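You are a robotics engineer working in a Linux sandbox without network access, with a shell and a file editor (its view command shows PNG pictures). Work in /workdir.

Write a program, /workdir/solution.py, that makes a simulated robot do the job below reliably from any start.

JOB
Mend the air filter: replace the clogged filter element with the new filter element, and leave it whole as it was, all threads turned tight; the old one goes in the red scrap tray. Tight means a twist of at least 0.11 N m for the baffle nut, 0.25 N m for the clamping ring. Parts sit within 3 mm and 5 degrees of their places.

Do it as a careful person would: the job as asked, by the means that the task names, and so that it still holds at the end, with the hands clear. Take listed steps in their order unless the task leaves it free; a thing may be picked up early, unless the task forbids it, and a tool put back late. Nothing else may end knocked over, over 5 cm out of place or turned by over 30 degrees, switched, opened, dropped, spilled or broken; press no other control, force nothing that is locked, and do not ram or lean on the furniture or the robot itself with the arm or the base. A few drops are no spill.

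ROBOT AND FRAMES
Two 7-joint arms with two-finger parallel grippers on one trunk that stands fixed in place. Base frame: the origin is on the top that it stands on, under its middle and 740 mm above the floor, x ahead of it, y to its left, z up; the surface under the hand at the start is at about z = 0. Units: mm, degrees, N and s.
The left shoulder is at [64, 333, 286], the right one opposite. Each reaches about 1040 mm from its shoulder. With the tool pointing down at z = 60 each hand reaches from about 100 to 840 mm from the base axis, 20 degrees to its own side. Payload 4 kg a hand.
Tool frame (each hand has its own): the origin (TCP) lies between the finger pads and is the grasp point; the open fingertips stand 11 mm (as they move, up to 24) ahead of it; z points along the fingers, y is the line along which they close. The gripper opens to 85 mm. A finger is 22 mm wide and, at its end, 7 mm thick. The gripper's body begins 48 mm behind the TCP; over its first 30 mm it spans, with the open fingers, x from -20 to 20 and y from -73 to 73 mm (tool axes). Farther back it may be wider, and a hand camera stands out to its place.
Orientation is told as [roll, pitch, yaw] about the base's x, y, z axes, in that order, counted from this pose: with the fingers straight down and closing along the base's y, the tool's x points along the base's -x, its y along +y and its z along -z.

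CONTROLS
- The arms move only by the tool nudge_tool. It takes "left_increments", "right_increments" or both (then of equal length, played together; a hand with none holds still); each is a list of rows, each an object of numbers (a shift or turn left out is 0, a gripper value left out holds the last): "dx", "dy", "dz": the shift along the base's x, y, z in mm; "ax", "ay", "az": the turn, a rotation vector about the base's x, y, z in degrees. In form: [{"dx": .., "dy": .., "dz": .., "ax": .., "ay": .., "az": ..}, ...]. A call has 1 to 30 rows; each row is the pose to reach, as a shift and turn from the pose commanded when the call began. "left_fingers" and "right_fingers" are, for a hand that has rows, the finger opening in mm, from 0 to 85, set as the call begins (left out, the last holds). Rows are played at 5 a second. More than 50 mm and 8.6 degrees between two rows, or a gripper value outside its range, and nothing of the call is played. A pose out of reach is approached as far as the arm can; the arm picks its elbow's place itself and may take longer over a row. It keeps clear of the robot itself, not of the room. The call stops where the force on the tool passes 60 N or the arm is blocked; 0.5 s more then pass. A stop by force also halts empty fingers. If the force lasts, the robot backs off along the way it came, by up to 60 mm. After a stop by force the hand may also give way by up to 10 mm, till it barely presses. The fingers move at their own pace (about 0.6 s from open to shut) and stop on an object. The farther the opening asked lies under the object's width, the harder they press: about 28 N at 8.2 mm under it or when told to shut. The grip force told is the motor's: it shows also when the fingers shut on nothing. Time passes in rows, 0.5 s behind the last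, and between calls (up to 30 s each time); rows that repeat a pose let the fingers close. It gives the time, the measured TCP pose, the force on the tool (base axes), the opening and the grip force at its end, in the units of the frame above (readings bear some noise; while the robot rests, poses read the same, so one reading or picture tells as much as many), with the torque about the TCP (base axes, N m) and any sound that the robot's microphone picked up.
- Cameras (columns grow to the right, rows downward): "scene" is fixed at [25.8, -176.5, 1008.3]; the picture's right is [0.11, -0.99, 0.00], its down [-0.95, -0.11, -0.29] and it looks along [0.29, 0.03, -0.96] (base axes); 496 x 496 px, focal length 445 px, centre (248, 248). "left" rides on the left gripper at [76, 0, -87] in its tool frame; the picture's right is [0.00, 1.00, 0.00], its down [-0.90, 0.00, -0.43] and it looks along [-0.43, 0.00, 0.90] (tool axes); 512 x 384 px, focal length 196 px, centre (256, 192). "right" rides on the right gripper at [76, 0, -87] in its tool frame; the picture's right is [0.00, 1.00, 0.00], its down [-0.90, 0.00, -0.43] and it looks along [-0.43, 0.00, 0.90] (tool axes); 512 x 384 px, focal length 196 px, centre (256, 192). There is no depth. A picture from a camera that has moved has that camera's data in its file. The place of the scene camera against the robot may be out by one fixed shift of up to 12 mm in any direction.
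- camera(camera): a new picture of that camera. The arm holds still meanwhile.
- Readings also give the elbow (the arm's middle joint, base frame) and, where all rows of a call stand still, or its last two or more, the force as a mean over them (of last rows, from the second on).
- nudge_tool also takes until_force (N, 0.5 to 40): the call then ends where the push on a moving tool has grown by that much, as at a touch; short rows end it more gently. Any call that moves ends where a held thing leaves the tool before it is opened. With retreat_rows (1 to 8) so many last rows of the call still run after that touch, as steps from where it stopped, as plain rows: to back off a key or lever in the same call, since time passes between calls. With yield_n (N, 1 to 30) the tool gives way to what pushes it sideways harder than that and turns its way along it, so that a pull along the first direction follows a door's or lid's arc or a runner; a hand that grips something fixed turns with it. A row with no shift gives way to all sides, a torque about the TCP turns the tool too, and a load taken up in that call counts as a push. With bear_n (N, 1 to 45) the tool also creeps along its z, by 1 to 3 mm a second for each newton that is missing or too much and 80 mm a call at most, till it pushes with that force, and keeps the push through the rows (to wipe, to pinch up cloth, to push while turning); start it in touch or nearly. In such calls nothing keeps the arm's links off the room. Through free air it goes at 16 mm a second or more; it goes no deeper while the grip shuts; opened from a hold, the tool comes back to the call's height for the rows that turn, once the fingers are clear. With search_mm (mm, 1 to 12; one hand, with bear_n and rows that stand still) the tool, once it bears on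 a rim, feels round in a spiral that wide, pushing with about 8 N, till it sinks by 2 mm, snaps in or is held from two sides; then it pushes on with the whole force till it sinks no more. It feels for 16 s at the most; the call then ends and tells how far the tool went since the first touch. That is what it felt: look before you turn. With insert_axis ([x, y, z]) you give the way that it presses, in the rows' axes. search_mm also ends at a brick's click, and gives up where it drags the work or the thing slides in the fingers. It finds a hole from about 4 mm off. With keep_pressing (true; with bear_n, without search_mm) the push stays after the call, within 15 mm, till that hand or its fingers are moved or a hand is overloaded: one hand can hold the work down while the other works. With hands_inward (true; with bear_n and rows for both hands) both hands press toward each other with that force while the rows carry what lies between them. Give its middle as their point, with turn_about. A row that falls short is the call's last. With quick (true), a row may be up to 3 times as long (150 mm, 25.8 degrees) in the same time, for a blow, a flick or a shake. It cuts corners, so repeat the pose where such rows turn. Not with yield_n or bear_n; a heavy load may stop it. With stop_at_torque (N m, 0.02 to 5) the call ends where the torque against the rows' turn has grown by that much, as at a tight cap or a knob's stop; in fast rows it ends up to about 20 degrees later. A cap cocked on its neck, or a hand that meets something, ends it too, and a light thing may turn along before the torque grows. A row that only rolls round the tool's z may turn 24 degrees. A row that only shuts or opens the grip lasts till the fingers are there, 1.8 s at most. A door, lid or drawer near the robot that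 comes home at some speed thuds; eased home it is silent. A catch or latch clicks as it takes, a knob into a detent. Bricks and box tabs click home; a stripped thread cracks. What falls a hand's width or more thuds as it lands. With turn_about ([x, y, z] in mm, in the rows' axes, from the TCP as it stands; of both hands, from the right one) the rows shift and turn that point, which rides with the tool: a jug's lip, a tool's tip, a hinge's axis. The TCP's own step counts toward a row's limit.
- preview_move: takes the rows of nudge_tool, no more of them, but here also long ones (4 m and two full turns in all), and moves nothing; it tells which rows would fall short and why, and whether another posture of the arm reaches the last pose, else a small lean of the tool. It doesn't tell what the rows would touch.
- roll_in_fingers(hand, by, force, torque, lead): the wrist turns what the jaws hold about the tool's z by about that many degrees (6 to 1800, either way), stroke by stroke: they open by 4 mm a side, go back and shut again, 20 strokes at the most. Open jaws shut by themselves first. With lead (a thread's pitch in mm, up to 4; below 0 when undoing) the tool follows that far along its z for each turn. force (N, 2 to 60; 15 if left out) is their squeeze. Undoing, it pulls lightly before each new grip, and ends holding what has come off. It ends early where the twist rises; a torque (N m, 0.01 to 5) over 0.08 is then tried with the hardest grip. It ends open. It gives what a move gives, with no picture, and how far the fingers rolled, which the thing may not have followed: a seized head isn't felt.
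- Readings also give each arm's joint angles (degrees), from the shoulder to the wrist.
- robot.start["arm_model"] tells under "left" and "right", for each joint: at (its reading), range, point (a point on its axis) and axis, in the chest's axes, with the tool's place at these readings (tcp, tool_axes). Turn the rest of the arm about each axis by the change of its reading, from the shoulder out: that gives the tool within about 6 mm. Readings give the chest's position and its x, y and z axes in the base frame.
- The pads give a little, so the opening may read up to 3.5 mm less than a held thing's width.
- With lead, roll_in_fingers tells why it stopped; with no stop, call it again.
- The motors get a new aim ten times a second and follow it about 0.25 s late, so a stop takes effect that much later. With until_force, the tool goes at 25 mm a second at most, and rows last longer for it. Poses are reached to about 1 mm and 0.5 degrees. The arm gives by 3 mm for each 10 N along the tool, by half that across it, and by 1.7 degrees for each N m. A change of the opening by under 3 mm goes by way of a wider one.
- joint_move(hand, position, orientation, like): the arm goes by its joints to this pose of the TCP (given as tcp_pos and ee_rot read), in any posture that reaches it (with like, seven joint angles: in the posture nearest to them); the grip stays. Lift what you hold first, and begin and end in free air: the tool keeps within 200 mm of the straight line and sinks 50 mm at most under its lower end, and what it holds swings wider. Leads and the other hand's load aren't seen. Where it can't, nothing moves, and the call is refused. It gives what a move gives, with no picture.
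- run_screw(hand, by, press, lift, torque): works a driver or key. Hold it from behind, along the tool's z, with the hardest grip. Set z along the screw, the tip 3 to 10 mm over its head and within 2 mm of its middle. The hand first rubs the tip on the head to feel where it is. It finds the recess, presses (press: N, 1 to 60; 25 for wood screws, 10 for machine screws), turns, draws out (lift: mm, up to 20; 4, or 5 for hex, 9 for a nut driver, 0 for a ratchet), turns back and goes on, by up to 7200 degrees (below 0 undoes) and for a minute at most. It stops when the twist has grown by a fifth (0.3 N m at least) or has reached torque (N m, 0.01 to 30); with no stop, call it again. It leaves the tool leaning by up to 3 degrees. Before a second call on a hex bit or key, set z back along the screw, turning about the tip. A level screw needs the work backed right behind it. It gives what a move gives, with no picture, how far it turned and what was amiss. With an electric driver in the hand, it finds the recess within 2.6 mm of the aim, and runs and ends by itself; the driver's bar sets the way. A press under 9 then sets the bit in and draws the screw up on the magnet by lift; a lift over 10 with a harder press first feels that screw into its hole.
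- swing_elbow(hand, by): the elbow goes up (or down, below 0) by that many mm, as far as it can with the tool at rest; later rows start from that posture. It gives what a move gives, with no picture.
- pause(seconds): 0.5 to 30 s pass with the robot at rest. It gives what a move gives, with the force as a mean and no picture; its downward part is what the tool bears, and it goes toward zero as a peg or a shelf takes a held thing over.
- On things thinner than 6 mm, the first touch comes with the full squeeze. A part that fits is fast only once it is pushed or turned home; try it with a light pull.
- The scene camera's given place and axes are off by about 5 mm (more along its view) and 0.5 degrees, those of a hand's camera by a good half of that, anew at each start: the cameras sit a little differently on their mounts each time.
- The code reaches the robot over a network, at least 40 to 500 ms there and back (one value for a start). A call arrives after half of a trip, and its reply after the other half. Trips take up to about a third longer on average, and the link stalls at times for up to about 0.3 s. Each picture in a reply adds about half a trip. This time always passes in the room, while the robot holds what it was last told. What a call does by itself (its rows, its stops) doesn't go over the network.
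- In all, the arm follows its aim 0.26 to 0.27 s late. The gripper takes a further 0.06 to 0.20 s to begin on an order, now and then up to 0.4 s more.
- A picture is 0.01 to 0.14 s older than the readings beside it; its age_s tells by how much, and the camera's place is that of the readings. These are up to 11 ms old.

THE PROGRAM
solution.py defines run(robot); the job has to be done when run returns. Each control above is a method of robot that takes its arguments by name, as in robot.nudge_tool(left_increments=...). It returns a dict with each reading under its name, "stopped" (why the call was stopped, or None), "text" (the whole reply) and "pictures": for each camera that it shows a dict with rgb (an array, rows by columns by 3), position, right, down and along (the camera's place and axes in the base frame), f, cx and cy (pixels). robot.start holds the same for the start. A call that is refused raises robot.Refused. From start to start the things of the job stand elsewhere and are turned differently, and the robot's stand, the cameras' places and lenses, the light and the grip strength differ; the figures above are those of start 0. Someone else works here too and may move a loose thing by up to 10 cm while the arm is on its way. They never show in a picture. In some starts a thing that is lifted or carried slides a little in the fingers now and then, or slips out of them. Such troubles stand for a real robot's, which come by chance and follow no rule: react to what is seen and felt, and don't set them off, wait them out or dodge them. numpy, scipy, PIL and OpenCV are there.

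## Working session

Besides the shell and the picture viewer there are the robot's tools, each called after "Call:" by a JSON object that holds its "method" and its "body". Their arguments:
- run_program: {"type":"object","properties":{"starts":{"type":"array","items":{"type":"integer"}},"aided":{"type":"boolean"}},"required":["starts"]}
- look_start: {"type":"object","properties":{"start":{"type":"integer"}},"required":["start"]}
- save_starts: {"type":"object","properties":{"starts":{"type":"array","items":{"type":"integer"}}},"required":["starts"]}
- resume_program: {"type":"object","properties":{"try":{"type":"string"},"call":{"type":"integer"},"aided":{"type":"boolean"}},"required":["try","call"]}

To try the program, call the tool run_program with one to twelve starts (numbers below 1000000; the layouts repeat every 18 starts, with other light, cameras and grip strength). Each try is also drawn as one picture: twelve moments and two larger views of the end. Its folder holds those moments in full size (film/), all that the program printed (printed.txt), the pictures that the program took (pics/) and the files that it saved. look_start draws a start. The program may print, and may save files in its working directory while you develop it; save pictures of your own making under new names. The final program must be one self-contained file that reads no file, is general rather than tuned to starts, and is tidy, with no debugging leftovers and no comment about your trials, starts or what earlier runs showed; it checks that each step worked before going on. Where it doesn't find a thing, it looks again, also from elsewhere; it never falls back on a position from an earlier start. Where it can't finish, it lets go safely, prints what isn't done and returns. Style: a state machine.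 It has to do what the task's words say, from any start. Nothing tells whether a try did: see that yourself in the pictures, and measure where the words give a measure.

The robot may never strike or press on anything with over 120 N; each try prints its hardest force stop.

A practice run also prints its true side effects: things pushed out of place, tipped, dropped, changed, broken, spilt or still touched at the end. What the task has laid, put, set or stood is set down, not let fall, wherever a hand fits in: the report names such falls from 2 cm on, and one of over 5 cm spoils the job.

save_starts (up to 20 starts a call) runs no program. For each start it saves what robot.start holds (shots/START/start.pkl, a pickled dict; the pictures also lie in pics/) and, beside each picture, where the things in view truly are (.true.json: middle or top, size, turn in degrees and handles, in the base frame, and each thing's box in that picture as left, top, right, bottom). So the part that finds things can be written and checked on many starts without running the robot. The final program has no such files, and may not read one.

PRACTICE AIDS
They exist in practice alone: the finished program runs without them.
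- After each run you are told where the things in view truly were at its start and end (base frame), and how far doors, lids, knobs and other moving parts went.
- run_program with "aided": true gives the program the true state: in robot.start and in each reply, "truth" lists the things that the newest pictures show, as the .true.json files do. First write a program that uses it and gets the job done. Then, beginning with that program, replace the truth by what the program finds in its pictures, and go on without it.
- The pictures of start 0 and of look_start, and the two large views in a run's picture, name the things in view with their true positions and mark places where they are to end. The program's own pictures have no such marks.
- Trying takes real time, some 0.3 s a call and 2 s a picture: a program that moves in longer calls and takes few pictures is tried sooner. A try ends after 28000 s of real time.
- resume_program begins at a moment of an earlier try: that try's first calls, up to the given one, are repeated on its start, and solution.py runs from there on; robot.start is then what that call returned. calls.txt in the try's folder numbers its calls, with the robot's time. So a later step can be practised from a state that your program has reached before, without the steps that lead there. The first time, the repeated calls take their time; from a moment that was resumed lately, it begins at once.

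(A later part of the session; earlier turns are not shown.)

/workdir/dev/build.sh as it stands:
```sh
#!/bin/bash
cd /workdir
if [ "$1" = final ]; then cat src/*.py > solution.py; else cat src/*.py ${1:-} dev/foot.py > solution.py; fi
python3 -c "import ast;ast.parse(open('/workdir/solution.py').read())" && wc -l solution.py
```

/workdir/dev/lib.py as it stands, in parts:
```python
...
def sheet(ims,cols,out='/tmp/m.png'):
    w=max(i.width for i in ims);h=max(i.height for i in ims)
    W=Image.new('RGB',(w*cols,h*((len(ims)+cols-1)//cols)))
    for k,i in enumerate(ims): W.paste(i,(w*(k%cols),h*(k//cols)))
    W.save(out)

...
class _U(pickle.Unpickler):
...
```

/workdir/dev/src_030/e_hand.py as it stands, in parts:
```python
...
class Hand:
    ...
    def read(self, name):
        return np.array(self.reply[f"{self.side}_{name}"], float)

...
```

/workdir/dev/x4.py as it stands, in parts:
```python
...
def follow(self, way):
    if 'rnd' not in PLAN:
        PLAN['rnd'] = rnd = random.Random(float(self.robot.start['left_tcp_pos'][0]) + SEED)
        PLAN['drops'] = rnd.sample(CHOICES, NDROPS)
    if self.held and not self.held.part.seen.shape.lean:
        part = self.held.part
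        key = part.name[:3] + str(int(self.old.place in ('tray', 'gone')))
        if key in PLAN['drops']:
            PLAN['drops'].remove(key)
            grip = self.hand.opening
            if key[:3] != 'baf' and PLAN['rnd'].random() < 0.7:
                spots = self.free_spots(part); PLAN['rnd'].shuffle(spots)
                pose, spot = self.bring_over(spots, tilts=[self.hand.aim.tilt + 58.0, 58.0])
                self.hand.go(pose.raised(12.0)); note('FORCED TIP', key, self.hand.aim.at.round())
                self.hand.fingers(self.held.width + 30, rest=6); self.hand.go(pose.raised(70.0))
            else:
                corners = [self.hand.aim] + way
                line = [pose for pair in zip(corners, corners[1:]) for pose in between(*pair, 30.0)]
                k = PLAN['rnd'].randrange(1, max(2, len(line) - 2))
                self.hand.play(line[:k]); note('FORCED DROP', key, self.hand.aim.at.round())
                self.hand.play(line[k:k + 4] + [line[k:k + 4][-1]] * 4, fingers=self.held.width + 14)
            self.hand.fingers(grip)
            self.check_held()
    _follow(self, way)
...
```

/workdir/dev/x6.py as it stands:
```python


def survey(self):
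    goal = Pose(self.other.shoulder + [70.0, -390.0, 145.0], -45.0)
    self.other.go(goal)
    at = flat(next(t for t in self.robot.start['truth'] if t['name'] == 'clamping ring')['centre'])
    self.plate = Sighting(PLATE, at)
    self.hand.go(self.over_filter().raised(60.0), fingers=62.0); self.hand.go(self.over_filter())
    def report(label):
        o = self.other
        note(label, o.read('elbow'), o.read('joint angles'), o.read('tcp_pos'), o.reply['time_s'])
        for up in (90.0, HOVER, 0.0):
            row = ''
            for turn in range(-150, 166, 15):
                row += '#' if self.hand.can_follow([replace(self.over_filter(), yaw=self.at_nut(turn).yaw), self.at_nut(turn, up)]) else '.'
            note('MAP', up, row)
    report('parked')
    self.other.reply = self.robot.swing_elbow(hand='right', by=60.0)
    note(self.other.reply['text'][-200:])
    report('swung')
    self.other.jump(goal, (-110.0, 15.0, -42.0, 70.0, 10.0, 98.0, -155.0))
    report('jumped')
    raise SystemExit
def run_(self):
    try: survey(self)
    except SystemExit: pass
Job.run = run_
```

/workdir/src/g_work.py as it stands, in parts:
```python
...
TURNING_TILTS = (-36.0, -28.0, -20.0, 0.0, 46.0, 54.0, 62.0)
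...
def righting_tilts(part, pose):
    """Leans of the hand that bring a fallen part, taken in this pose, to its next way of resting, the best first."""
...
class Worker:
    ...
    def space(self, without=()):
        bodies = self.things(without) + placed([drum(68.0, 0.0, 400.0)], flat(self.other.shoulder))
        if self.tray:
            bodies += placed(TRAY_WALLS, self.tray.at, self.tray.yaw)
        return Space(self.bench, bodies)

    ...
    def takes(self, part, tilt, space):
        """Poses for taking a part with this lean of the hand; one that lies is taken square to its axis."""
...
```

Call:
{"method": "resume_program", "body": {"try": "031_start61", "call": 202, "aided": true}}

```text
start 61: the program ran to its end; ended at 900 s after 298 calls; force stops 0; side effects: filter clogged on the floor; filter clogged was dropped, not set down; picture: runs/034_start61/film.png
truly, at the start (base frame, mm): new filter element middle [299.0, -283.0, 16.0], turned 77.0 degrees; filter bowl middle [200.0, -300.0, 111.0], turned -90.0 degrees; bowl guard middle [200.0, -300.0, 97.0], turned -90.0 degrees; baffle nut middle [200.0, -300.0, 106.0], turned -90.0 degrees; clamping ring middle [200.0, -300.0, 68.0], turned -90.0 degrees; red scrap tray top [260.0, -435.0, 4.0], turned -90.0 degrees; scrap tray middle [260.0, -435.0, 13.0], turned -90.0 degrees; piping chart middle [544.0, 150.0, 133.0], turned -90.0 degrees; leaflet middle [527.0, -299.0, 133.0], turned -89.0 degrees
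truly, at the end (base frame, mm): filter bowl middle [199.0, -300.0, 111.0], turned -45.0 degrees; bowl guard middle [200.0, -300.0, 97.0], turned -44.0 degrees; baffle nut middle [200.0, -300.0, 106.0], turned -24.0 degrees; clamping ring middle [200.0, -300.0, 68.0], turned -34.0 degrees; red scrap tray top [260.0, -435.0, 4.0], turned -90.0 degrees; blue tube plug middle [189.0, -103.0, 7.0], turned -90.0 degrees; black tube plug middle [241.0, -94.0, 7.0], turned -90.0 degrees; black tube plug middle [137.0, -91.0, 7.0], turned -90.0 degrees; blue tube plug middle [85.0, -101.0, 7.0], turned -90.0 degrees; scrap tray middle [260.0, -435.0, 13.0], turned -90.0 degrees; leaflet middle [527.0, -299.0, 133.0], turned -89.0 degrees
scrap_old: the clogged element is not to be seen
retrieve: the fingers did not close on the clogged element
retrieve: the fingers did not close on the clogged element
Turned with 0.20 N m; 0.11 N m is tight.
Turned with 0.57 N m; 0.25 N m is tight.
Not done: the clogged element is not in the scrap tray.
```

```bash
cd /workdir; W=200 dev/lg 034_start61 200 222; W=200 dev/lg 032_start37 240 270
```

```text
204 397 locate_tray>views_of>follow [232.1,-329.0,150.7] [-0.1,0.0,104.4] w 43.9 F [-0.5,0.8,-0.1] Tz -0.02 newele[299,-283,16,77,0] filbow[99,-191,51,-37,0] bowgua[99,-191,37,-37,0] bafnut[259,-181,1
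205 locate_tray>views_of>look PIC
207 398 sight>views_of>follow [279.7,-326.5,151.6] [-0.3,0.1,108.2] w 43.9 F [0.2,-0.8,0.0] Tz 0.02
208 sight>views_of>look PIC
210 402 sight>views_of>follow [189.2,-357.0,152.2] [-0.1,0.1,168.4] w 43.9 F [0.8,-0.2,-0.1] Tz 0.0
211 sight>views_of>look PIC
213 406 sight>views_of>follow [307.9,-325.2,152.7] [-0.1,0.0,78.5] w 43.9 F [0.7,-0.6,-0.7] Tz 0.0
214 sight>views_of>look PIC
216 408 sight>views_of>follow [370.6,-297.0,152.3] [-0.2,0.0,48.4] w 43.9 F [-0.5,-0.5,0.4] Tz -0.02
217 sight>views_of>look PIC
## sight clogg False lean 90.0 [298.8,-378.9,0.0] 177 0.84
## scrap_old: the clogged element is not to be seen
## STATE recover after call 217
218 410 recover>fingers [370.5,-297.0,152.2] [-0.2,0.0,48.4] w 63.8 F [-0.3,-0.5,0.5] Tz -0.02
219 411 recover [371.7,-296.5,172.1] [-0.2,0.1,48.4] w 63.8 F [0.2,0.6,0.0] Tz 0.01
## STATE retrieve after call 219
221 413 sight>views_of>follow [309.5,-325.8,151.7] [-0.1,0.0,78.3] w 63.8 F [-0.9,0.5,-0.1] Tz 0.01
222 sight>views_of>look PIC
240 453 costed>go_over>fingers [203.1,-288.7,147.6] [-0.3,0.0,103.3] w 43.9 F [1.0,-0.7,0.2] Tz 0.02
242 455 costed>go_over>follow [246.8,-322.1,69.7] [0.0,-8.2,115.8] w 43.9 F [0.0,0.6,-0.5] Tz -0.03
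## take clogg lean 90.0 [247.3,-320.4,0.0] 26 score 0.62 cost 30 of 17
243 scrap_old>take_from_bench>look PIC
244 456 scrap_old>take_from_bench [246.8,-322.0,69.8] [0.0,-8.2,115.8] w 43.9 F [0.7,-0.2,-0.2] Tz 0.01
245 457 take_from_bench>close_on>settle [248.3,-322.1,72.2] [-0.3,-8.0,116.1] w 43.9 F [0.1,-0.5,-0.2] Tz -0.01
246 460 scrap_old>take_from_bench>close_on [248.3,-322.1,26.6] [-0.3,-8.1,116.1] w 43.9 F [-0.5,0.2,0.6] Tz 0.03 scrtra[262,-390,13,-90,0]
247 461 take_from_bench>close_on>fingers [248.7,-322.4,27.1] [-0.2,-8.0,116.1] w 31.7 F [-0.4,-0.5,0.5] Tz 0.02 cloele[247,-320,13,116,90]
248 463 scrap_old>take_from_bench>lift [249.0,-321.9,37.0] [-0.3,-8.1,116.1] w 31.7 F [-0.6,0.3,-0.4] Tz -0.01 cloele[248,-319,23,116,90]
249 465 scrap_old>take_from_bench>lift [248.9,-322.7,74.1] [-0.3,-8.0,116.1] w 31.7 F [-0.5,-0.4,-0.2] Tz 0.02 cloele[248,-320,60,116,90]
251 472 bring_over_tray>bring_over>follow [249.3,-285.2,159.5] [-0.2,-8.1,-119.4] w 31.7 F [-0.5,1.0,-0.5] Tz 0.0 cloele[248,-288,144,-120,90]
252 474 bring_over_tray>bring_over>follow [262.9,-388.4,76.7] [-0.2,-8.1,-119.5] w 31.7 F [0.0,-0.1,-0.4] Tz -0.03 cloele[261,-391,61,-120,90]
253 scrap_old>bring_over_tray>look PIC
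254 476 scrap_old>lower [264.2,-387.9,46.7] [-0.2,-8.1,-119.5] w 31.7 F [0.1,0.4,-0.2] Tz 0.0 cloele[263,-391,31,-120,90]
255 479 scrap_old>lower [263.2,-389.3,32.6] [-0.2,-8.1,-119.5] w 31.7 F [-0.2,-0.5,0.2] Tz -0.01 cloele[262,-392,17,-120,90] stopped in row 13 (left hand): the force on the tool changed by as much as 
256 481 scrap_old>let_go>fingers [264.6,-388.2,32.4] [-0.2,-8.1,-119.5] w 44.3 F [1.0,0.3,0.4] Tz 0.0 cloele[264,-387,17,-120,90]
257 483 scrap_old>let_go [263.4,-389.2,78.5] [-0.2,-8.1,-119.5] w 44.3 F [-0.3,-0.5,0.8] Tz 0.04
259 490 locate_tray>views_of>follow [223.5,-352.7,150.1] [-0.3,0.2,135.8] w 44.3 F [0.9,-0.5,1.0] Tz -0.01
260 locate_tray>views_of>look PIC
## STATE finish after call 260
## STATE recover after call 260
261 492 finish>recover>fingers [223.5,-352.6,150.1] [-0.3,0.2,135.8] w 64.4 F [-0.4,-0.5,-0.5] Tz -0.02
263 494 withdraw>travel>follow [191.8,-185.8,228.7] [-0.1,0.1,88.7] w 64.4 F [0.3,1.2,-0.2] Tz 0.02
## Not done: the new element is not in the filter; the baffle nut has not been tightened on it; the clamping ring has not been tightened again.
```

```bash
cd /workdir; sed -e "s/^SEED, NDROPS, CHOICES = .*/SEED, NDROPS, CHOICES = 5, 2, ['clo0', 'new1']/" -e "s/random() < 0.7:/random() < 0.4:/" dev/x4.py > dev/x6.py; dev/build.sh dev/x6.py
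```

```text
1694 solution.py
```

Call:
{"method": "run_program", "body": {"starts": [55,57,58,60,63,65,66,67,69,71], "aided": true}}

```text
start 55: the program ran to its end; ended at 1150 s after 533 calls; force stops 0; side effects: none; picture: runs/035_start55/film.png
truly, at the start (base frame, mm): new filter element middle [299.0, -264.0, 16.0], turned 162.0 degrees; filter bowl middle [200.0, -250.0, 111.0], turned -90.0 degrees; bowl guard middle [200.0, -250.0, 97.0], turned -90.0 degrees; baffle nut middle [200.0, -250.0, 106.0], turned -90.0 degrees; clamping ring middle [200.0, -250.0, 68.0], turned -90.0 degrees; clogged filter element middle [200.0, -250.0, 80.0], turned -90.0 degrees; red scrap tray top [260.0, -385.0, 4.0], turned -90.0 degrees; scrap tray middle [260.0, -385.0, 13.0], turned -90.0 degrees; leaflet middle [518.0, -241.0, 133.0], turned -90.0 degrees
truly, at the end (base frame, mm): filter bowl middle [199.0, -250.0, 111.0], turned -132.0 degrees; bowl guard middle [200.0, -250.0, 97.0], turned -132.0 degrees; baffle nut middle [200.0, -250.0, 106.0], turned -39.0 degrees; clamping ring middle [200.0, -250.0, 68.0], turned -122.0 degrees; clogged filter element middle [260.0, -386.0, 17.0], turned -179.0 degrees; red scrap tray top [260.0, -385.0, 4.0], turned -90.0 degrees; blue tube plug middle [189.0, -53.0, 7.0], turned -90.0 degrees; black tube plug middle [241.0, -44.0, 7.0], turned -90.0 degrees; black tube plug middle [137.0, -41.0, 7.0], turned -90.0 degrees; blue tube plug middle [85.0, -51.0, 7.0], turned -90.0 degrees; scrap tray middle [260.0, -385.0, 13.0], turned -90.0 degrees; leaflet middle [518.0, -241.0, 133.0], turned -90.0 degrees
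scrap_old: the clogged element slipped out of the fingers
scrap_old: stopped in row 5 (left hand): the held thing left the tool; the commanded pose is now the measured one
fit_new: the new element slipped out of the fingers
start_nut: stopped in row 13 (left hand): the held thing left the tool; the commanded pose is now the measured one
Turned with 0.21 N m; 0.11 N m is tight.
Turned with 0.50 N m; 0.25 N m is tight.
The filter is mended.

start 57: the program ran to its end; ended at 1010 s after 491 calls; force stops 0; side effects: none; picture: runs/035_start57/film.png
truly, at the start (base frame, mm): new filter element middle [172.0, -130.0, 16.0], turned -137.0 degrees; filter bowl middle [200.0, -250.0, 111.0], turned -90.0 degrees; bowl guard middle [200.0, -250.0, 97.0], turned -90.0 degrees; baffle nut middle [200.0, -250.0, 106.0], turned -90.0 degrees; clamping ring middle [200.0, -250.0, 68.0], turned -90.0 degrees; red scrap tray top [260.0, -385.0, 4.0], turned -90.0 degrees; leaflet middle [516.0, -252.0, 133.0], turned -91.0 degrees; piping chart middle [544.0, 200.0, 133.0], turned -90.0 degrees; black tube plug middle [241.0, -44.0, 7.0], turned -90.0 degrees
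truly, at the end (base frame, mm): filter bowl middle [200.0, -250.0, 111.0], turned -91.0 degrees; bowl guard middle [200.0, -250.0, 97.0], turned -91.0 degrees; baffle nut middle [200.0, -250.0, 106.0], turned 80.0 degrees; clamping ring middle [200.0, -250.0, 68.0], turned -80.0 degrees; clogged filter element middle [263.0, -387.0, 17.0], turned 166.0 degrees; red scrap tray top [260.0, -385.0, 4.0], turned -90.0 degrees; blue tube plug middle [189.0, -53.0, 7.0], turned -90.0 degrees; black tube plug middle [241.0, -44.0, 7.0], turned -90.0 degrees; black tube plug middle [137.0, -41.0, 7.0], turned -90.0 degrees; blue tube plug middle [85.0, -51.0, 7.0], turned -90.0 degrees; scrap tray middle [260.0, -385.0, 13.0], turned -90.0 degrees; leaflet middle [516.0, -252.0, 133.0], turned -91.0 degrees
scrap_old: the clogged element slipped out of the fingers
fit_new: the new element slipped out of the fingers
Turned with 0.20 N m; 0.11 N m is tight.
Turned with 0.51 N m; 0.25 N m is tight.
The filter is mended.

start 58: the program ran to its end; ended at 921 s after 435 calls; force stops 0; side effects: filter clogged was dropped, not set down; picture: runs/035_start58/film.png
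truly, at the start (base frame, mm): new filter element middle [267.0, -163.0, 16.0], turned 8.0 degrees; filter bowl middle [200.0, -250.0, 111.0], turned -90.0 degrees; bowl guard middle [200.0, -250.0, 97.0], turned -90.0 degrees; baffle nut middle [200.0, -250.0, 106.0], turned -90.0 degrees; clamping ring middle [200.0, -250.0, 68.0], turned -90.0 degrees; red scrap tray top [260.0, -385.0, 4.0], turned -90.0 degrees; leaflet middle [533.0, -252.0, 133.0], turned -91.0 degrees; black tube plug middle [241.0, -44.0, 7.0], turned -90.0 degrees; scrap tray middle [260.0, -385.0, 13.0], turned -90.0 degrees; blue tube plug middle [189.0, -53.0, 7.0], turned -90.0 degrees; piping chart middle [544.0, 200.0, 133.0], turned -90.0 degrees
truly, at the end (base frame, mm): filter bowl middle [201.0, -250.0, 111.0], turned -90.0 degrees; bowl guard middle [200.0, -250.0, 97.0], turned -91.0 degrees; baffle nut middle [200.0, -250.0, 106.0], turned 39.0 degrees; clamping ring middle [200.0, -250.0, 68.0], turned -53.0 degrees; clogged filter element middle [277.0, -366.0, 17.0], turned -37.0 degrees; red scrap tray top [260.0, -385.0, 4.0], turned -90.0 degrees; blue tube plug middle [189.0, -53.0, 7.0], turned -90.0 degrees; black tube plug middle [241.0, -44.0, 7.0], turned -90.0 degrees; black tube plug middle [137.0, -41.0, 7.0], turned -90.0 degrees; blue tube plug middle [85.0, -51.0, 7.0], turned -90.0 degrees; scrap tray middle [260.0, -385.0, 13.0], turned -90.0 degrees; leaflet middle [533.0, -252.0, 133.0], turned -91.0 degrees
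scrap_old: the clogged element slipped out of the fingers
fit_new: the new element slipped out of the fingers
Turned with 0.20 N m; 0.11 N m is tight.
Turned with 0.51 N m; 0.25 N m is tight.
The filter is mended.

start 60: the program ran to its end; ended at 972 s after 476 calls; force stops 0; side effects: none; picture: runs/035_start60/film.png
truly, at the start (base frame, mm): new filter element middle [95.0, -235.0, 16.0], turned -46.0 degrees; filter bowl middle [200.0, -250.0, 111.0], turned -90.0 degrees; bowl guard middle [200.0, -250.0, 97.0], turned -90.0 degrees; baffle nut middle [200.0, -250.0, 106.0], turned -90.0 degrees; clamping ring middle [200.0, -250.0, 68.0], turned -90.0 degrees; red scrap tray top [260.0, -385.0, 4.0], turned -90.0 degrees; leaflet middle [530.0, -258.0, 133.0], turned -89.0 degrees
truly, at the end (base frame, mm): filter bowl middle [200.0, -249.0, 111.0], turned -90.0 degrees; bowl guard middle [200.0, -250.0, 97.0], turned -90.0 degrees; baffle nut middle [200.0, -250.0, 106.0], turned 159.0 degrees; clamping ring middle [200.0, -250.0, 68.0], turned -71.0 degrees; clogged filter element middle [261.0, -385.0, 17.0], turned -104.0 degrees; red scrap tray top [260.0, -385.0, 4.0], turned -90.0 degrees; blue tube plug middle [189.0, -53.0, 7.0], turned -90.0 degrees; black tube plug middle [241.0, -44.0, 7.0], turned -90.0 degrees; black tube plug middle [137.0, -41.0, 7.0], turned -90.0 degrees; blue tube plug middle [85.0, -51.0, 7.0], turned -90.0 degrees; scrap tray middle [260.0, -385.0, 13.0], turned -90.0 degrees; leaflet middle [530.0, -258.0, 133.0], turned -89.0 degrees
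scrap_old: the clogged element slipped out of the fingers
fit_new: the new element slipped out of the fingers
Turned with 0.21 N m; 0.11 N m is tight.
Turned with 0.51 N m; 0.25 N m is tight.
The filter is mended.

start 63: the program ran to its end; ended at 896 s after 439 calls; force stops 0; side effects: none; picture: runs/035_start63/film.png
truly, at the start (base frame, mm): new filter element middle [344.0, -152.0, 16.0], turned 50.0 degrees; filter bowl middle [200.0, -250.0, 111.0], turned -90.0 degrees; bowl guard middle [200.0, -250.0, 97.0], turned -90.0 degrees; baffle nut middle [200.0, -250.0, 106.0], turned -90.0 degrees; clamping ring middle [200.0, -250.0, 68.0], turned -90.0 degrees; red scrap tray top [260.0, -385.0, 4.0], turned -90.0 degrees; leaflet middle [527.0, -254.0, 133.0], turned -90.0 degrees; scrap tray middle [260.0, -385.0, 13.0], turned -90.0 degrees; piping chart middle [544.0, 200.0, 133.0], turned -90.0 degrees; black tube plug middle [241.0, -44.0, 7.0], turned -90.0 degrees
truly, at the end (base frame, mm): filter bowl middle [200.0, -250.0, 111.0], turned -90.0 degrees; bowl guard middle [200.0, -250.0, 97.0], turned -90.0 degrees; baffle nut middle [200.0, -250.0, 106.0], turned 96.0 degrees; clamping ring middle [200.0, -250.0, 68.0], turned -144.0 degrees; clogged filter element middle [252.0, -381.0, 20.0], turned -5.0 degrees; red scrap tray top [260.0, -385.0, 4.0], turned -90.0 degrees; blue tube plug middle [189.0, -53.0, 7.0], turned -90.0 degrees; black tube plug middle [241.0, -44.0, 7.0], turned -90.0 degrees; black tube plug middle [137.0, -41.0, 7.0], turned -90.0 degrees; blue tube plug middle [85.0, -51.0, 7.0], turned -90.0 degrees; scrap tray middle [260.0, -385.0, 13.0], turned -90.0 degrees; leaflet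 middle [527.0, -254.0, 133.0], turned -90.0 degrees
scrap_old: the clogged element slipped out of the fingers
fit_new: the new element slipped out of the fingers
Turned with 0.22 N m; 0.11 N m is tight.
Turned with 0.50 N m; 0.25 N m is tight.
The filter is mended.

start 65: the program ran to its end; ended at 538 s after 301 calls; force stops 0; side effects: filter clogged was dropped, not set down; picture: runs/035_start65/film.png
truly, at the start (base frame, mm): new filter element middle [244.0, -170.0, 16.0], turned 180.0 degrees; filter bowl middle [200.0, -300.0, 111.0], turned -90.0 degrees; bowl guard middle [200.0, -300.0, 97.0], turned -90.0 degrees; baffle nut middle [200.0, -300.0, 106.0], turned -90.0 degrees; clamping ring middle [200.0, -300.0, 68.0], turned -90.0 degrees; red scrap tray top [260.0, -435.0, 4.0], turned -90.0 degrees; leaflet middle [514.0, -307.0, 133.0], turned -90.0 degrees; piping chart middle [544.0, 150.0, 133.0], turned -90.0 degrees; scrap tray middle [260.0, -435.0, 13.0], turned -90.0 degrees
truly, at the end (base frame, mm): new filter element middle [251.0, -225.0, 13.0], turned -79.0 degrees; filter bowl middle [329.0, -291.0, 51.0], turned -124.0 degrees; bowl guard middle [329.0, -290.0, 37.0], turned -122.0 degrees; baffle nut middle [100.0, -190.0, 10.0], turned -19.0 degrees; clamping ring middle [330.0, -291.0, 10.0], turned -98.0 degrees; clogged filter element middle [254.0, -468.0, 20.0], turned -22.0 degrees; red scrap tray top [260.0, -447.0, 4.0], turned -85.0 degrees; blue tube plug middle [189.0, -103.0, 7.0], turned -90.0 degrees; black tube plug middle [241.0, -94.0, 7.0], turned -90.0 degrees; black tube plug middle [137.0, -91.0, 7.0], turned -90.0 degrees; blue tube plug middle [85.0, -101.0, 7.0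], turned -90.0 degrees; scrap tray middle [260.0, -447.0, 13.0], turned -85.0 degrees; leaflet middle [514.0, -307.0, 133.0], turned -90.0 degrees
scrap_old: the clogged element slipped out of the fingers
fit_new: the new element slipped out of the fingers
stand_up: the new element slipped out of the fingers
recover: stopped in row 2 (left hand): the held thing left the tool; the commanded pose is now the measured one
stand_up: the fingers met something on their way down to the new element
stand_up: the fingers met something on their way down to the new element
stand_up: the fingers met something on their way down to the new element
stand_up: the fingers met something on their way down to the new element
Not done: the new element is not in the filter; the baffle nut has not been tightened on it; the clamping ring has not been tightened again.

start 66: the program ran to its end; ended at 947 s after 510 calls; force stops 0; side effects: none; picture: runs/035_start66/film.png
truly, at the start (base frame, mm): new filter element middle [293.0, -229.0, 16.0], turned 10.0 degrees; filter bowl middle [200.0, -250.0, 111.0], turned -90.0 degrees; bowl guard middle [200.0, -250.0, 97.0], turned -90.0 degrees; baffle nut middle [200.0, -250.0, 106.0], turned -90.0 degrees; clamping ring middle [200.0, -250.0, 68.0], turned -90.0 degrees; red scrap tray top [260.0, -385.0, 4.0], turned -90.0 degrees; leaflet middle [529.0, -245.0, 133.0], turned -90.0 degrees; black tube plug middle [241.0, -44.0, 7.0], turned -90.0 degrees
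truly, at the end (base frame, mm): filter bowl middle [200.0, -249.0, 111.0], turned -91.0 degrees; bowl guard middle [201.0, -250.0, 97.0], turned -91.0 degrees; baffle nut middle [200.0, -250.0, 106.0], turned -19.0 degrees; clamping ring middle [200.0, -250.0, 68.0], turned -83.0 degrees; clogged filter element middle [259.0, -384.0, 17.0], turned 1.0 degrees; red scrap tray top [260.0, -385.0, 4.0], turned -90.0 degrees; blue tube plug middle [189.0, -53.0, 7.0], turned -90.0 degrees; black tube plug middle [241.0, -44.0, 7.0], turned -90.0 degrees; black tube plug middle [137.0, -41.0, 7.0], turned -90.0 degrees; blue tube plug middle [85.0, -51.0, 7.0], turned -90.0 degrees; scrap tray middle [260.0, -385.0, 13.0], turned -90.0 degrees; leaflet middle [529.0, -245.0, 133.0], turned -90.0 degrees
scrap_old: the clogged element slipped out of the fingers
fit_new: the new element slipped out of the fingers
Turned with 0.22 N m; 0.11 N m is tight.
Turned with 0.46 N m; 0.25 N m is tight.
The filter is mended.

start 67: the program ran to its end; ended at 1109 s after 508 calls; force stops 0; side effects: filter clogged on the floor; filter clogged was dropped, not set down; picture: runs/035_start67/film.png
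truly, at the start (base frame, mm): new filter element middle [89.0, -240.0, 16.0], turned 112.0 degrees; filter bowl middle [200.0, -250.0, 111.0], turned -90.0 degrees; bowl guard middle [200.0, -250.0, 97.0], turned -90.0 degrees; baffle nut middle [200.0, -250.0, 106.0], turned -90.0 degrees; clamping ring middle [200.0, -250.0, 68.0], turned -90.0 degrees; red scrap tray top [260.0, -385.0, 4.0], turned -90.0 degrees; piping chart middle [544.0, 200.0, 133.0], turned -90.0 degrees; leaflet middle [531.0, -240.0, 133.0], turned -90.0 degrees; scrap tray middle [260.0, -385.0, 13.0], turned -90.0 degrees; black tube plug middle [241.0, -44.0, 7.0], turned -90.0 degrees
truly, at the end (base frame, mm): filter bowl middle [199.0, -250.0, 111.0], turned -93.0 degrees; bowl guard middle [200.0, -250.0, 97.0], turned -94.0 degrees; baffle nut middle [200.0, -250.0, 106.0], turned 101.0 degrees; clamping ring middle [200.0, -250.0, 68.0], turned -63.0 degrees; red scrap tray top [260.0, -393.0, 4.0], turned -88.0 degrees; blue tube plug middle [189.0, -53.0, 7.0], turned -90.0 degrees; black tube plug middle [241.0, -44.0, 7.0], turned -90.0 degrees; black tube plug middle [137.0, -41.0, 7.0], turned -90.0 degrees; blue tube plug middle [85.0, -51.0, 7.0], turned -90.0 degrees; scrap tray middle [260.0, -393.0, 13.0], turned -88.0 degrees; leaflet middle [531.0, -240.0, 133.0], turned -90.0 degrees
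scrap_old: the clogged element slipped out of the fingers
retrieve: the fingers did not close on the clogged element
retrieve: the fingers did not close on the clogged element
fit_new: the new element slipped out of the fingers
Turned with 0.21 N m; 0.11 N m is tight.
Turned with 0.56 N m; 0.25 N m is tight.
Not done: the clogged element is not in the scrap tray.

start 69: the program ran to its end; ended at 1693 s after 942 calls; force stops 0; side effects: none; picture: runs/035_start69/film.png
truly, at the start (base frame, mm): new filter element middle [39.0, -232.0, 16.0], turned 23.0 degrees; filter bowl middle [200.0, -250.0, 111.0], turned -90.0 degrees; bowl guard middle [200.0, -250.0, 97.0], turned -90.0 degrees; baffle nut middle [200.0, -250.0, 106.0], turned -90.0 degrees; clamping ring middle [200.0, -250.0, 68.0], turned -90.0 degrees; red scrap tray top [260.0, -385.0, 4.0], turned -90.0 degrees; piping chart middle [544.0, 200.0, 133.0], turned -90.0 degrees; leaflet middle [520.0, -245.0, 133.0], turned -92.0 degrees; scrap tray middle [260.0, -385.0, 13.0], turned -90.0 degrees; black tube plug middle [241.0, -44.0, 7.0], turned -90.0 degrees
truly, at the end (base frame, mm): filter bowl middle [200.0, -249.0, 111.0], turned -90.0 degrees; bowl guard middle [200.0, -250.0, 97.0], turned -90.0 degrees; baffle nut middle [200.0, -250.0, 106.0], turned 97.0 degrees; clamping ring middle [200.0, -250.0, 68.0], turned -70.0 degrees; clogged filter element middle [262.0, -387.0, 17.0], turned 76.0 degrees; red scrap tray top [260.0, -385.0, 4.0], turned -90.0 degrees; blue tube plug middle [189.0, -53.0, 7.0], turned -90.0 degrees; black tube plug middle [241.0, -44.0, 7.0], turned -90.0 degrees; black tube plug middle [137.0, -41.0, 7.0], turned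 -90.0 degrees; blue tube plug middle [85.0, -51.0, 7.0], turned -90.0 degrees; scrap tray middle [260.0, -385.0, 13.0], turned -90.0 degrees; leaflet middle [520.0, -245.0, 133.0], turned -92.0 degrees
scrap_old: the clogged element slipped out of the fingers
fit_new: the new element slipped out of the fingers
tighten_nut: the fingers did not close on the baffle nut
Turned with 0.23 N m; 0.11 N m is tight.
Turned with 0.53 N m; 0.25 N m is tight.
The filter is mended.

start 71: the program ran to its end; ended at 1060 s after 560 calls; force stops 0; side effects: none; picture: runs/035_start71/film.png
truly, at the start (base frame, mm): new filter element middle [230.0, -141.0, 16.0], turned -13.0 degrees; filter bowl middle [200.0, -250.0, 111.0], turned -90.0 degrees; bowl guard middle [200.0, -250.0, 97.0], turned -90.0 degrees; baffle nut middle [200.0, -250.0, 106.0], turned -90.0 degrees; clamping ring middle [200.0, -250.0, 68.0], turned -90.0 degrees; red scrap tray top [260.0, -385.0, 4.0], turned -90.0 degrees; leaflet middle [501.0, -248.0, 133.0], turned -96.0 degrees; piping chart middle [544.0, 200.0, 133.0], turned -90.0 degrees; scrap tray middle [260.0, -385.0, 13.0], turned -90.0 degrees; black tube plug middle [241.0, -44.0, 7.0], turned -90.0 degrees; blue tube plug middle [189.0, -53.0, 7.0], turned -90.0 degrees
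truly, at the end (base frame, mm): filter bowl middle [200.0, -249.0, 111.0], turned -89.0 degrees; bowl guard middle [200.0, -249.0, 97.0], turned -88.0 degrees; baffle nut middle [200.0, -250.0, 106.0], turned 135.0 degrees; clamping ring middle [200.0, -250.0, 68.0], turned -73.0 degrees; clogged filter element middle [260.0, -385.0, 20.0], turned -147.0 degrees; red scrap tray top [260.0, -385.0, 4.0], turned -90.0 degrees; blue tube plug middle [189.0, -53.0, 7.0], turned -90.0 degrees; black tube plug middle [241.0, -44.0, 7.0], turned -90.0 degrees; black tube plug middle [137.0, -41.0, 7.0], turned -90.0 degrees; blue tube plug middle [85.0, -51.0, 7.0], turned -90.0 degrees; scrap tray middle [260.0, -385.0, 13.0], turned -90.0 degrees; leaflet middle [501.0, -248.0, 133.0], turned -96.0 degrees
scrap_old: the clogged element slipped out of the fingers
fit_new: the new element slipped out of the fingers
Turned with 0.20 N m; 0.11 N m is tight.
Turned with 0.50 N m; 0.25 N m is tight.
The filter is mended.
```

```bash
cd /workdir; n=$(grep "STATE stand_up" runs/035_start65/log.txt | head -1 | awk '{print $NF}'); W=215 dev/lg 035_start65 $((n-8)) $((n+50))
```

```text
213 421 fit_part>bring_over>follow [244.4,-170.3,111.9] [0.3,0.1,95.1] w 25.7 F [-0.3,0.2,0.0] Tz -0.01 newele[244,-169,92,180,0]
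## FORCED DROP new1 [ 244. -171.  111.]
214 423 fit_part>bring_over>follow [231.1,-207.8,172.3] [0.0,0.1,110.1] w 39.5 F [-0.4,-0.2,-0.8] Tz 0.03 newele[209,-180,13,105,90]
215 425 bring_over>follow>fingers [231.1,-207.8,172.2] [0.0,0.1,110.1] w 13.6 F [-0.3,0.7,0.6] Tz 0.02
## fit_new: the new element slipped out of the fingers
## STATE recover after call 215
216 426 recover>fingers [231.1,-207.8,172.2] [0.0,0.1,110.1] w 13.6 F [-0.3,-0.1,-0.6] Tz -0.02
217 428 recover>fingers [231.1,-207.8,172.2] [0.0,0.1,110.1] w 45.0 F [-0.4,0.5,0.1] Tz -0.01
218 429 recover [231.0,-207.6,192.9] [0.0,0.2,110.1] w 45.0 F [0.3,-0.3,0.1] Tz 0.0
## STATE retrieve after call 218
220 431 views_of>follow>follow [214.8,-155.6,205.6] [0.0,0.1,107.6] w 45.0 F [-0.2,0.4,-0.6] Tz -0.01
221 sight>views_of>look PIC
## sight new e True lean 90.0 [208.7,-180.5,0.0] 195 0.88
## STATE stand_up after call 221
223 433 views_of>follow>follow [194.0,-127.4,206.0] [0.0,0.0,106.4] w 45.0 F [0.4,0.2,-0.7] Tz 0.03
224 sight>views_of>look PIC
225 434 costed>go_over>fingers [193.9,-127.2,205.0] [0.0,0.0,106.4] w 45.0 F [0.5,0.4,0.6] Tz -0.01
227 438 go_over>follow>follow [195.2,-184.6,74.4] [0.3,-20.0,14.5] w 45.0 F [0.4,1.1,0.5] Tz 0.01
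## take new e lean 90.0 [208.8,-180.7,0.0] 195 score 0.94 cost 1 of 7
228 stand_up>take_from_bench>look PIC
229 440 stand_up>take_from_bench [195.2,-184.7,74.6] [0.2,-20.0,14.5] w 45.0 F [-0.4,0.0,-0.8] Tz -0.02
230 441 take_from_bench>close_on>settle [195.2,-183.5,73.6] [0.2,-20.0,14.5] w 45.0 F [0.2,-0.1,-0.9] Tz 0.02
231 442 take_from_bench>close_on>settle [195.2,-184.5,73.5] [-0.2,-19.7,14.7] w 45.0 F [-0.4,-0.6,0.2] Tz -0.01
232 445 stand_up>take_from_bench>close_on [195.0,-184.1,27.2] [-0.2,-19.8,14.7] w 45.0 F [-0.3,0.0,-1.0] Tz -0.02
233 446 take_from_bench>close_on>fingers [195.1,-184.2,27.4] [-0.2,-19.7,14.7] w 25.7 F [-0.6,-0.3,-0.5] Tz 0.0 newele[209,-180,13,104,90]
234 448 stand_up>take_from_bench>lift [195.1,-184.4,37.4] [-0.2,-19.7,14.7] w 25.7 F [-0.2,-0.7,-0.4] Tz -0.01 newele[210,-181,23,104,90]
235 450 stand_up>take_from_bench>lift [194.6,-184.4,73.5] [-0.2,-19.8,14.7] w 13.6 F [0.7,-0.3,1.0] Tz 0.0 newele[240,-182,13,103,89]
## stand_up: the new element slipped out of the fingers
## STATE recover after call 235
236 451 recover>fingers [194.6,-184.4,73.5] [-0.2,-19.8,14.7] w 13.6 F [-0.6,-1.2,1.2] Tz 0.02 newele[251,-225,13,-79,90] stopped in row 2 (left hand): the held thing left the tool; the commanded pose is now the 
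## recover: stopped in row 2 (left hand): the held thing left the tool; the commanded pose is now the measured one
## STATE recover after call 236
237 452 recover>fingers [194.6,-184.4,73.4] [-0.2,-19.7,14.7] w 13.6 F [0.8,-0.1,-0.3] Tz 0.02
238 454 recover>fingers [194.6,-184.4,73.4] [-0.2,-19.8,14.7] w 44.6 F [0.6,-0.4,0.0] Tz -0.03
239 455 recover [194.3,-183.9,93.8] [-0.3,-19.7,14.7] w 44.6 F [0.6,0.4,0.4] Tz 0.02
## STATE retrieve after call 239
241 457 views_of>follow>follow [247.4,-170.8,149.9] [-0.3,-0.1,14.5] w 44.6 F [0.0,0.2,0.7] Tz -0.01
242 sight>views_of>look PIC
## sight new e True lean 90.0 [249.1,-226.9,0.0] 193 0.84
## STATE untwist after call 242
244 461 travel>follow>follow [220.3,-219.1,230.4] [-0.1,0.2,87.3] w 44.6 F [-0.3,0.5,0.4] Tz 0.03
## STATE stand_up after call 244
246 463 views_of>follow>follow [232.1,-175.3,205.5] [-0.1,0.1,108.8] w 44.6 F [-0.4,0.3,-0.1] Tz 0.0
247 sight>views_of>look PIC
248 464 costed>go_over>fingers [232.1,-175.3,205.4] [-0.1,0.1,108.8] w 44.6 F [0.2,-0.1,0.1] Tz 0.0
250 467 go_over>follow>follow [250.2,-228.7,71.4] [0.0,0.1,102.8] w 44.6 F [0.0,-0.3,-1.3] Tz -0.03
## take new e lean 90.0 [250.0,-226.7,0.0] 193 score 0.9 cost 30 of 4
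251 stand_up>take_from_bench>look PIC
252 468 stand_up>take_from_bench [250.1,-228.6,71.3] [0.0,0.1,102.8] w 44.6 F [0.1,0.5,-0.3] Tz 0.02
253 469 take_from_bench>close_on>settle [250.6,-226.9,71.1] [0.0,0.1,102.3] w 44.6 F [-0.2,-1.1,-0.7] Tz -0.01
254 472 stand_up>take_from_bench>close_on [250.5,-225.3,29.9] [0.0,0.1,102.3] w 44.6 F [0.6,0.3,1.0] Tz -0.01 stopped in row 11 (left hand): the force on the tool changed by as much as was asked; the 
## stand_up: the fingers met something on their way down to the new element
## STATE recover after call 254
255 474 recover>fingers [250.3,-225.5,29.9] [0.0,0.1,102.3] w 64.8 F [-0.3,0.1,0.2] Tz 0.0
256 475 recover [250.3,-225.4,50.3] [0.0,0.2,102.3] w 64.8 F [0.6,-0.4,-0.5] Tz -0.01
## STATE untwist after call 256
258 477 travel>follow>follow [219.6,-218.5,230.2] [-0.1,0.1,87.1] w 64.8 F [0.0,0.7,-0.1] Tz 0.02
## STATE stand_up after call 258
260 479 views_of>follow>follow [231.7,-174.3,205.1] [-0.2,0.1,108.6] w 64.8 F [-0.2,-0.4,0.1] Tz 0.02
261 sight>views_of>look PIC
262 481 costed>go_over>fingers [231.8,-174.4,204.9] [-0.2,0.1,108.6] w 44.8 F [0.1,-0.4,0.3] Tz -0.02
264 484 go_over>follow>follow [243.3,-226.7,70.7] [-0.1,0.2,-168.8] w 44.8 F [-0.8,0.8,-0.2] Tz 0.0
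## take new e lean 90.0 [250.2,-226.5,0.0] 191 score 0.92 cost 37 of 4
265 stand_up>take_from_bench>look PIC
266 486 stand_up>take_from_bench [243.3,-226.6,71.0] [-0.1,0.2,-168.8] w 44.8 F [-0.4,-0.2,-0.4] Tz 0.01
267 487 take_from_bench>close_on>settle [243.1,-227.5,71.0] [-0.1,0.2,-168.8] w 44.8 F [-0.7,0.1,-0.6] Tz 0.0
268 490 stand_up>take_from_bench>close_on [244.0,-228.2,29.7] [0.5,0.0,-168.8] w 44.8 F [-0.8,-0.9,1.4] Tz -0.05 stopped in row 11 (left hand): the force on the tool changed by as much as was asked; the 
## stand_up: the fingers met something on their way down to the new element
## STATE recover after call 268
269 491 recover>fingers [244.1,-228.2,29.6] [0.4,0.1,-168.8] w 64.7 F [0.3,0.5,0.0] Tz 0.01
270 493 recover [244.0,-228.9,49.1] [0.5,0.1,-168.8] w 64.7 F [-0.2,0.0,0.3] Tz -0.01
## STATE untwist after call 270
```

```bash
cd /workdir; grep "##" runs/035_start69/log.txt | cut -c1-130 | tail -70
```

```text
## STATE stand_up after call 424
## take new e lean 90.0 [262.0,-130.6,0.0] 25 score 0.9 cost 0 of 3
## STATE retrieve after call 446
## sight new e True lean 90.0 [261.8,-130.1,0.0] 24 0.87
## STATE untwist after call 449
## STATE stand_up after call 451
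## take new e lean 90.0 [261.5,-130.8,0.0] 25 score 0.9 cost 0 of 3
## STATE retrieve after call 476
## sight new e True lean 90.0 [263.2,-128.8,0.0] 24 0.87
## STATE untwist after call 479
## STATE stand_up after call 481
## take new e lean 90.0 [263.2,-129.4,0.0] 25 score 0.89 cost 0 of 3
## STATE retrieve after call 502
## sight new e True lean 90.0 [262.5,-131.3,0.0] 204 0.87
## STATE untwist after call 505
## STATE stand_up after call 507
## take new e lean 90.0 [262.9,-131.7,0.0] 24 score 0.92 cost 0 of 3
## STATE retrieve after call 529
## sight new e True lean 90.0 [263.7,-130.1,0.0] 204 0.86
## STATE untwist after call 532
## STATE stand_up after call 536
## take new e lean 90.0 [264.0,-130.8,0.0] 25 score 0.9 cost 0 of 3
## STATE retrieve after call 557
## sight new e True lean 90.0 [262.8,-129.4,0.0] 25 0.88
## STATE untwist after call 560
## STATE stand_up after call 562
## take new e lean 90.0 [262.8,-129.8,0.0] 25 score 0.92 cost 0 of 3
## STATE retrieve after call 585
## sight new e True lean 90.0 [264.2,-128.9,0.0] 204 0.86
## STATE untwist after call 588
## STATE stand_up after call 590
## take new e lean 90.0 [264.2,-129.6,0.0] 25 score 0.91 cost 0 of 3
## STATE retrieve after call 615
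## sight new e True lean 90.0 [262.7,-129.0,0.0] 25 0.88
## STATE untwist after call 618
## STATE stand_up after call 620
## take new e lean 90.0 [262.7,-129.6,0.0] 25 score 0.92 cost 0 of 3
## STATE retrieve after call 643
## sight new e True lean 90.0 [262.0,-129.7,0.0] 24 0.88
## STATE untwist after call 646
## STATE stand_up after call 648
## take new e lean 90.0 [261.9,-129.4,0.0] 25 score 0.89 cost 0 of 3
## STATE retrieve after call 671
## sight new e True lean 90.0 [263.6,-131.5,0.0] 24 0.88
## STATE untwist after call 674
## STATE stand_up after call 676
## take new e lean 90.0 [263.2,-131.5,0.0] 24 score 0.92 cost 0 of 3
## STATE retrieve after call 699
## sight new e True lean 90.0 [263.3,-130.4,0.0] 24 0.86
## STATE untwist after call 702
## STATE stand_up after call 704
## take new e lean 90.0 [263.2,-131.1,0.0] 204 score 0.91 cost 0 of 9
## STATE retrieve after call 724
## sight new e True lean 0.0 [262.7,-129.8,0.0] 0 0.87
## STATE untwist after call 727
## STATE fit_new after call 731
## take new e lean 0.0 [262.2,-129.7,0.0] 0 score 0.91 cost 0 of 36
## STATE start_nut after call 752
## take baffl lean 0.0 [91.2,-150.3,0.0] 0 score 0.9 cost 0 of 4
## STATE tighten_nut after call 775
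## tighten_nut: the fingers did not close on the baffle nut
## STATE recover after call 777
## STATE tighten_nut after call 779
## Turned with 0.23 N m; 0.11 N m is tight.
## STATE fit_stack after call 846
## take bowl  lean 0.0 [333.5,-251.7,0.0] 0 score 0.86 cost 0 of 36
## STATE tighten_ring after call 871
## Turned with 0.53 N m; 0.25 N m is tight.
## STATE finish after call 942
## The filter is mended.
```

```bash
cd /workdir; cat > /tmp/t.py <<'E'
exec(open('/workdir/dev/lib.py').read())
calls=[l for l in open('/workdir/runs/035_start65/calls.txt') if 'camera' in l]
P=sorted(glob.glob('/workdir/runs/035_start65/pics/*.png'))
print(len(calls),len(P)); print(calls[-8:]); print(P[-8:])
sheet([Image.open(p) for p in P[-10:-4]],3)
def load(f): return _U(io.BytesIO(zlib.decompress(open(f,'rb').read()))).load()
j=load('/workdir/runs/035_start69/state_451_stand_up.pkl'); p=j.new
sp=j.space(without=(p,))
for yaw in (25,205):
    p.seen.yaw=yaw
    for t in TURNING_TILTS: print(yaw,t,[(round(c),round(q.yaw),righting_tilts(p,q)) for c,q in j.takes(p,t,sp)])
E
python3 /tmp/t.py;  W=215 dev/lg 035_start65 276 301 | grep -v "PIC\|recover"; W=215 dev/lg 035_start69 770 782
```

```text
27 30
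['247 463.6 s camera\n', '251 467.2 s camera\n', '261 479.9 s camera\n', '265 485.1 s camera\n', '275 499.4 s camera\n', '279 505.1 s camera\n', '289 519.1 s camera\n', '293 524.7 s camera\n']
['/workdir/runs/035_start65/pics/286_left.png', '/workdir/runs/035_start65/pics/290_left.png', '/workdir/runs/035_start65/pics/301_left.png', '/workdir/runs/035_start65/pics/305_left.png', '/workdir/runs/035_start65/pics/316_left.png', '/workdir/runs/035_start65/pics/320_left.png', '/workdir/runs/035_start65/pics/330_left.png', '/workdir/runs/035_start65/pics/335_left.png']
25 -36.0 [(3, 25, []), (224, 115, [])]
25 -28.0 [(1, 25, []), (154, 115, [])]
25 -20.0 [(1, 25, []), (92, 115, [])]
25 0.0 [(1, 25, []), (10, 115, []), (138, 205, [])]
25 46.0 [(0, 115, []), (20, 205, [])]
25 54.0 [(6, 115, []), (102, 205, [])]
25 62.0 [(38, 115, []), (179, 205, [])]
205 -36.0 [(5, 25, [54.0, 43.0, 32.0]), (224, 115, [])]
205 -28.0 [(1, 25, [62.0, 51.0, 40.0]), (154, 115, [])]
205 -20.0 [(1, 25, [59.0, 48.0]), (92, 115, [])]
205 0.0 [(1, 25, []), (10, 115, []), (99, 205, [])]
205 46.0 [(0, 115, []), (102, 205, [-33.0, -22.0])]
205 54.0 [(6, 115, []), (200, 205, [-36.0, -25.0, -14.0])]
205 62.0 [(38, 115, [])]
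276 500 costed>go_over>fingers [232.2,-174.6,205.2] [0.1,0.3,108.9] w 44.7 F [0.0,0.0,0.2] Tz 0.02
278 504 go_over>follow>follow [242.9,-229.7,70.8] [0.4,0.1,11.7] w 44.7 F [-0.3,0.6,-0.2] Tz 0.02
## take new e lean 90.0 [250.4,-227.1,0.0] 192 score 0.86 cost 35 of 4
280 506 stand_up>take_from_bench [243.0,-229.8,71.1] [0.4,0.1,11.8] w 44.7 F [-0.1,-0.3,-0.2] Tz 0.0
281 507 take_from_bench>close_on>settle [244.2,-228.8,70.9] [-0.1,0.3,11.8] w 44.7 F [-0.2,-0.1,0.4] Tz 0.01
282 510 stand_up>take_from_bench>close_on [245.0,-229.8,29.5] [-0.6,0.3,11.8] w 44.7 F [0.3,-0.8,0.6] Tz -0.02 stopped in row 11 (left hand): the force on the tool changed by as much as was asked; the 
## stand_up: the fingers met something on their way down to the new element
## STATE untwist after call 284
286 516 travel>follow>follow [221.5,-219.4,230.3] [-0.5,0.2,87.4] w 64.9 F [0.0,1.2,0.5] Tz 0.02
## STATE stand_up after call 286
288 518 views_of>follow>follow [234.3,-175.8,204.7] [-0.4,0.2,108.9] w 64.9 F [0.0,0.4,0.4] Tz -0.04
290 520 costed>go_over>fingers [234.2,-175.9,204.5] [-0.4,0.2,108.9] w 43.4 F [0.9,0.3,-0.2] Tz 0.01
292 524 go_over>follow>follow [237.5,-230.4,73.0] [-0.2,-19.7,10.8] w 43.4 F [-0.4,-0.2,0.3] Tz 0.01
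## take new e lean 90.0 [250.1,-226.5,0.0] 191 score 0.92 cost 129 of 4
294 525 stand_up>take_from_bench [237.7,-230.2,73.1] [-0.2,-19.6,10.9] w 43.4 F [-0.3,0.5,-0.3] Tz 0.0
295 527 take_from_bench>close_on>settle [237.0,-228.7,73.2] [-0.4,-20.1,11.0] w 43.4 F [1.1,-0.2,0.3] Tz 0.01
296 528 take_from_bench>close_on>settle [235.8,-229.6,74.0] [0.3,-19.9,10.7] w 43.4 F [1.4,0.1,-0.2] Tz 0.02
297 530 stand_up>take_from_bench>close_on [236.0,-229.9,42.6] [0.2,-19.8,10.7] w 43.4 F [0.5,1.0,-0.3] Tz -0.02 stopped in row 9 (left hand): the force on the tool changed by as much as was asked; the c
## stand_up: the fingers met something on their way down to the new element
## STATE finish after call 297
301 538 travel>follow>follow [219.8,-218.3,231.4] [-0.2,0.0,87.2] w 63.7 F [-0.2,0.2,-0.1] Tz 0.0
## Not done: the new element is not in the filter; the baffle nut has not been tightened on it; the clamping ring has not been tightened again.
770 1312 start_nut>seat_held>lower [200.5,-251.3,148.9] [0.0,-0.1,-101.4] w 22.8 F [0.8,-0.2,0.8] Tz 0.0 bafnut[200,-252,129,114,0]
771 1315 start_nut>seat_held>lower [200.4,-250.4,135.8] [0.0,0.0,-101.4] w 22.8 F [0.1,-0.1,0.0] Tz -0.01 bafnut[200,-251,116,114,0] stopped in row 11 (left hand): the force on the tool changed by as much as was ask
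772 1333 start_nut>seat_held>feel [200.2,-249.2,131.6] [-0.1,-0.3,-102.9] w 22.8 F [-2.7,1.5,8.1] Tz 0.01 bafnut[200,-250,112,115,0] the left tool went since the first touch: [0.0, 0.1, -0.4]
773 1336 start_nut [200.2,-250.4,131.1] [0.0,0.1,117.5] w 22.8 F [-2.5,3.1,11.7] Tz 0.01 bafnut[200,-250,112,-24,0]
774 1338 start_nut>is_fast [200.2,-250.3,131.1] [0.1,0.2,117.5] w 22.8 F [-1.2,0.1,3.6] Tz 0.0
775 1339 start_nut>is_fast [200.2,-250.2,131.1] [0.2,0.4,117.5] w 22.8 F [-0.7,0.5,9.6] Tz -0.06
## STATE tighten_nut after call 775
776 1343 tighten_nut>grip_nut [201.4,-250.1,127.0] [0.0,0.0,-102.4] w 36.4 F [-0.7,0.1,-0.3] Tz 0.0
777 1344 tighten_nut>grip_nut>fingers [200.1,-250.1,126.5] [-0.3,0.0,-102.6] w 30.2 F [-3.1,2.2,1.8] Tz 0.04
## tighten_nut: the fingers did not close on the baffle nut
## STATE recover after call 777
778 1345 recover>fingers [201.6,-250.2,126.5] [-0.3,0.0,-102.6] w 50.0 F [-0.2,0.8,-0.2] Tz -0.01
779 1347 recover [202.1,-250.1,147.8] [-0.2,0.0,-102.6] w 50.5 F [0.1,-0.5,-0.2] Tz 0.0
## STATE tighten_nut after call 779
780 1348 tighten_nut>reach_for_nut>fingers [202.0,-250.0,147.4] [-0.2,0.0,-102.6] w 42.0 F [0.5,0.2,0.0] Tz -0.02
782 1349 travel>follow>follow [200.3,-250.6,171.9] [-0.2,0.0,-102.6] w 42.0 F [-0.2,-0.7,0.1] Tz -0.01
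```

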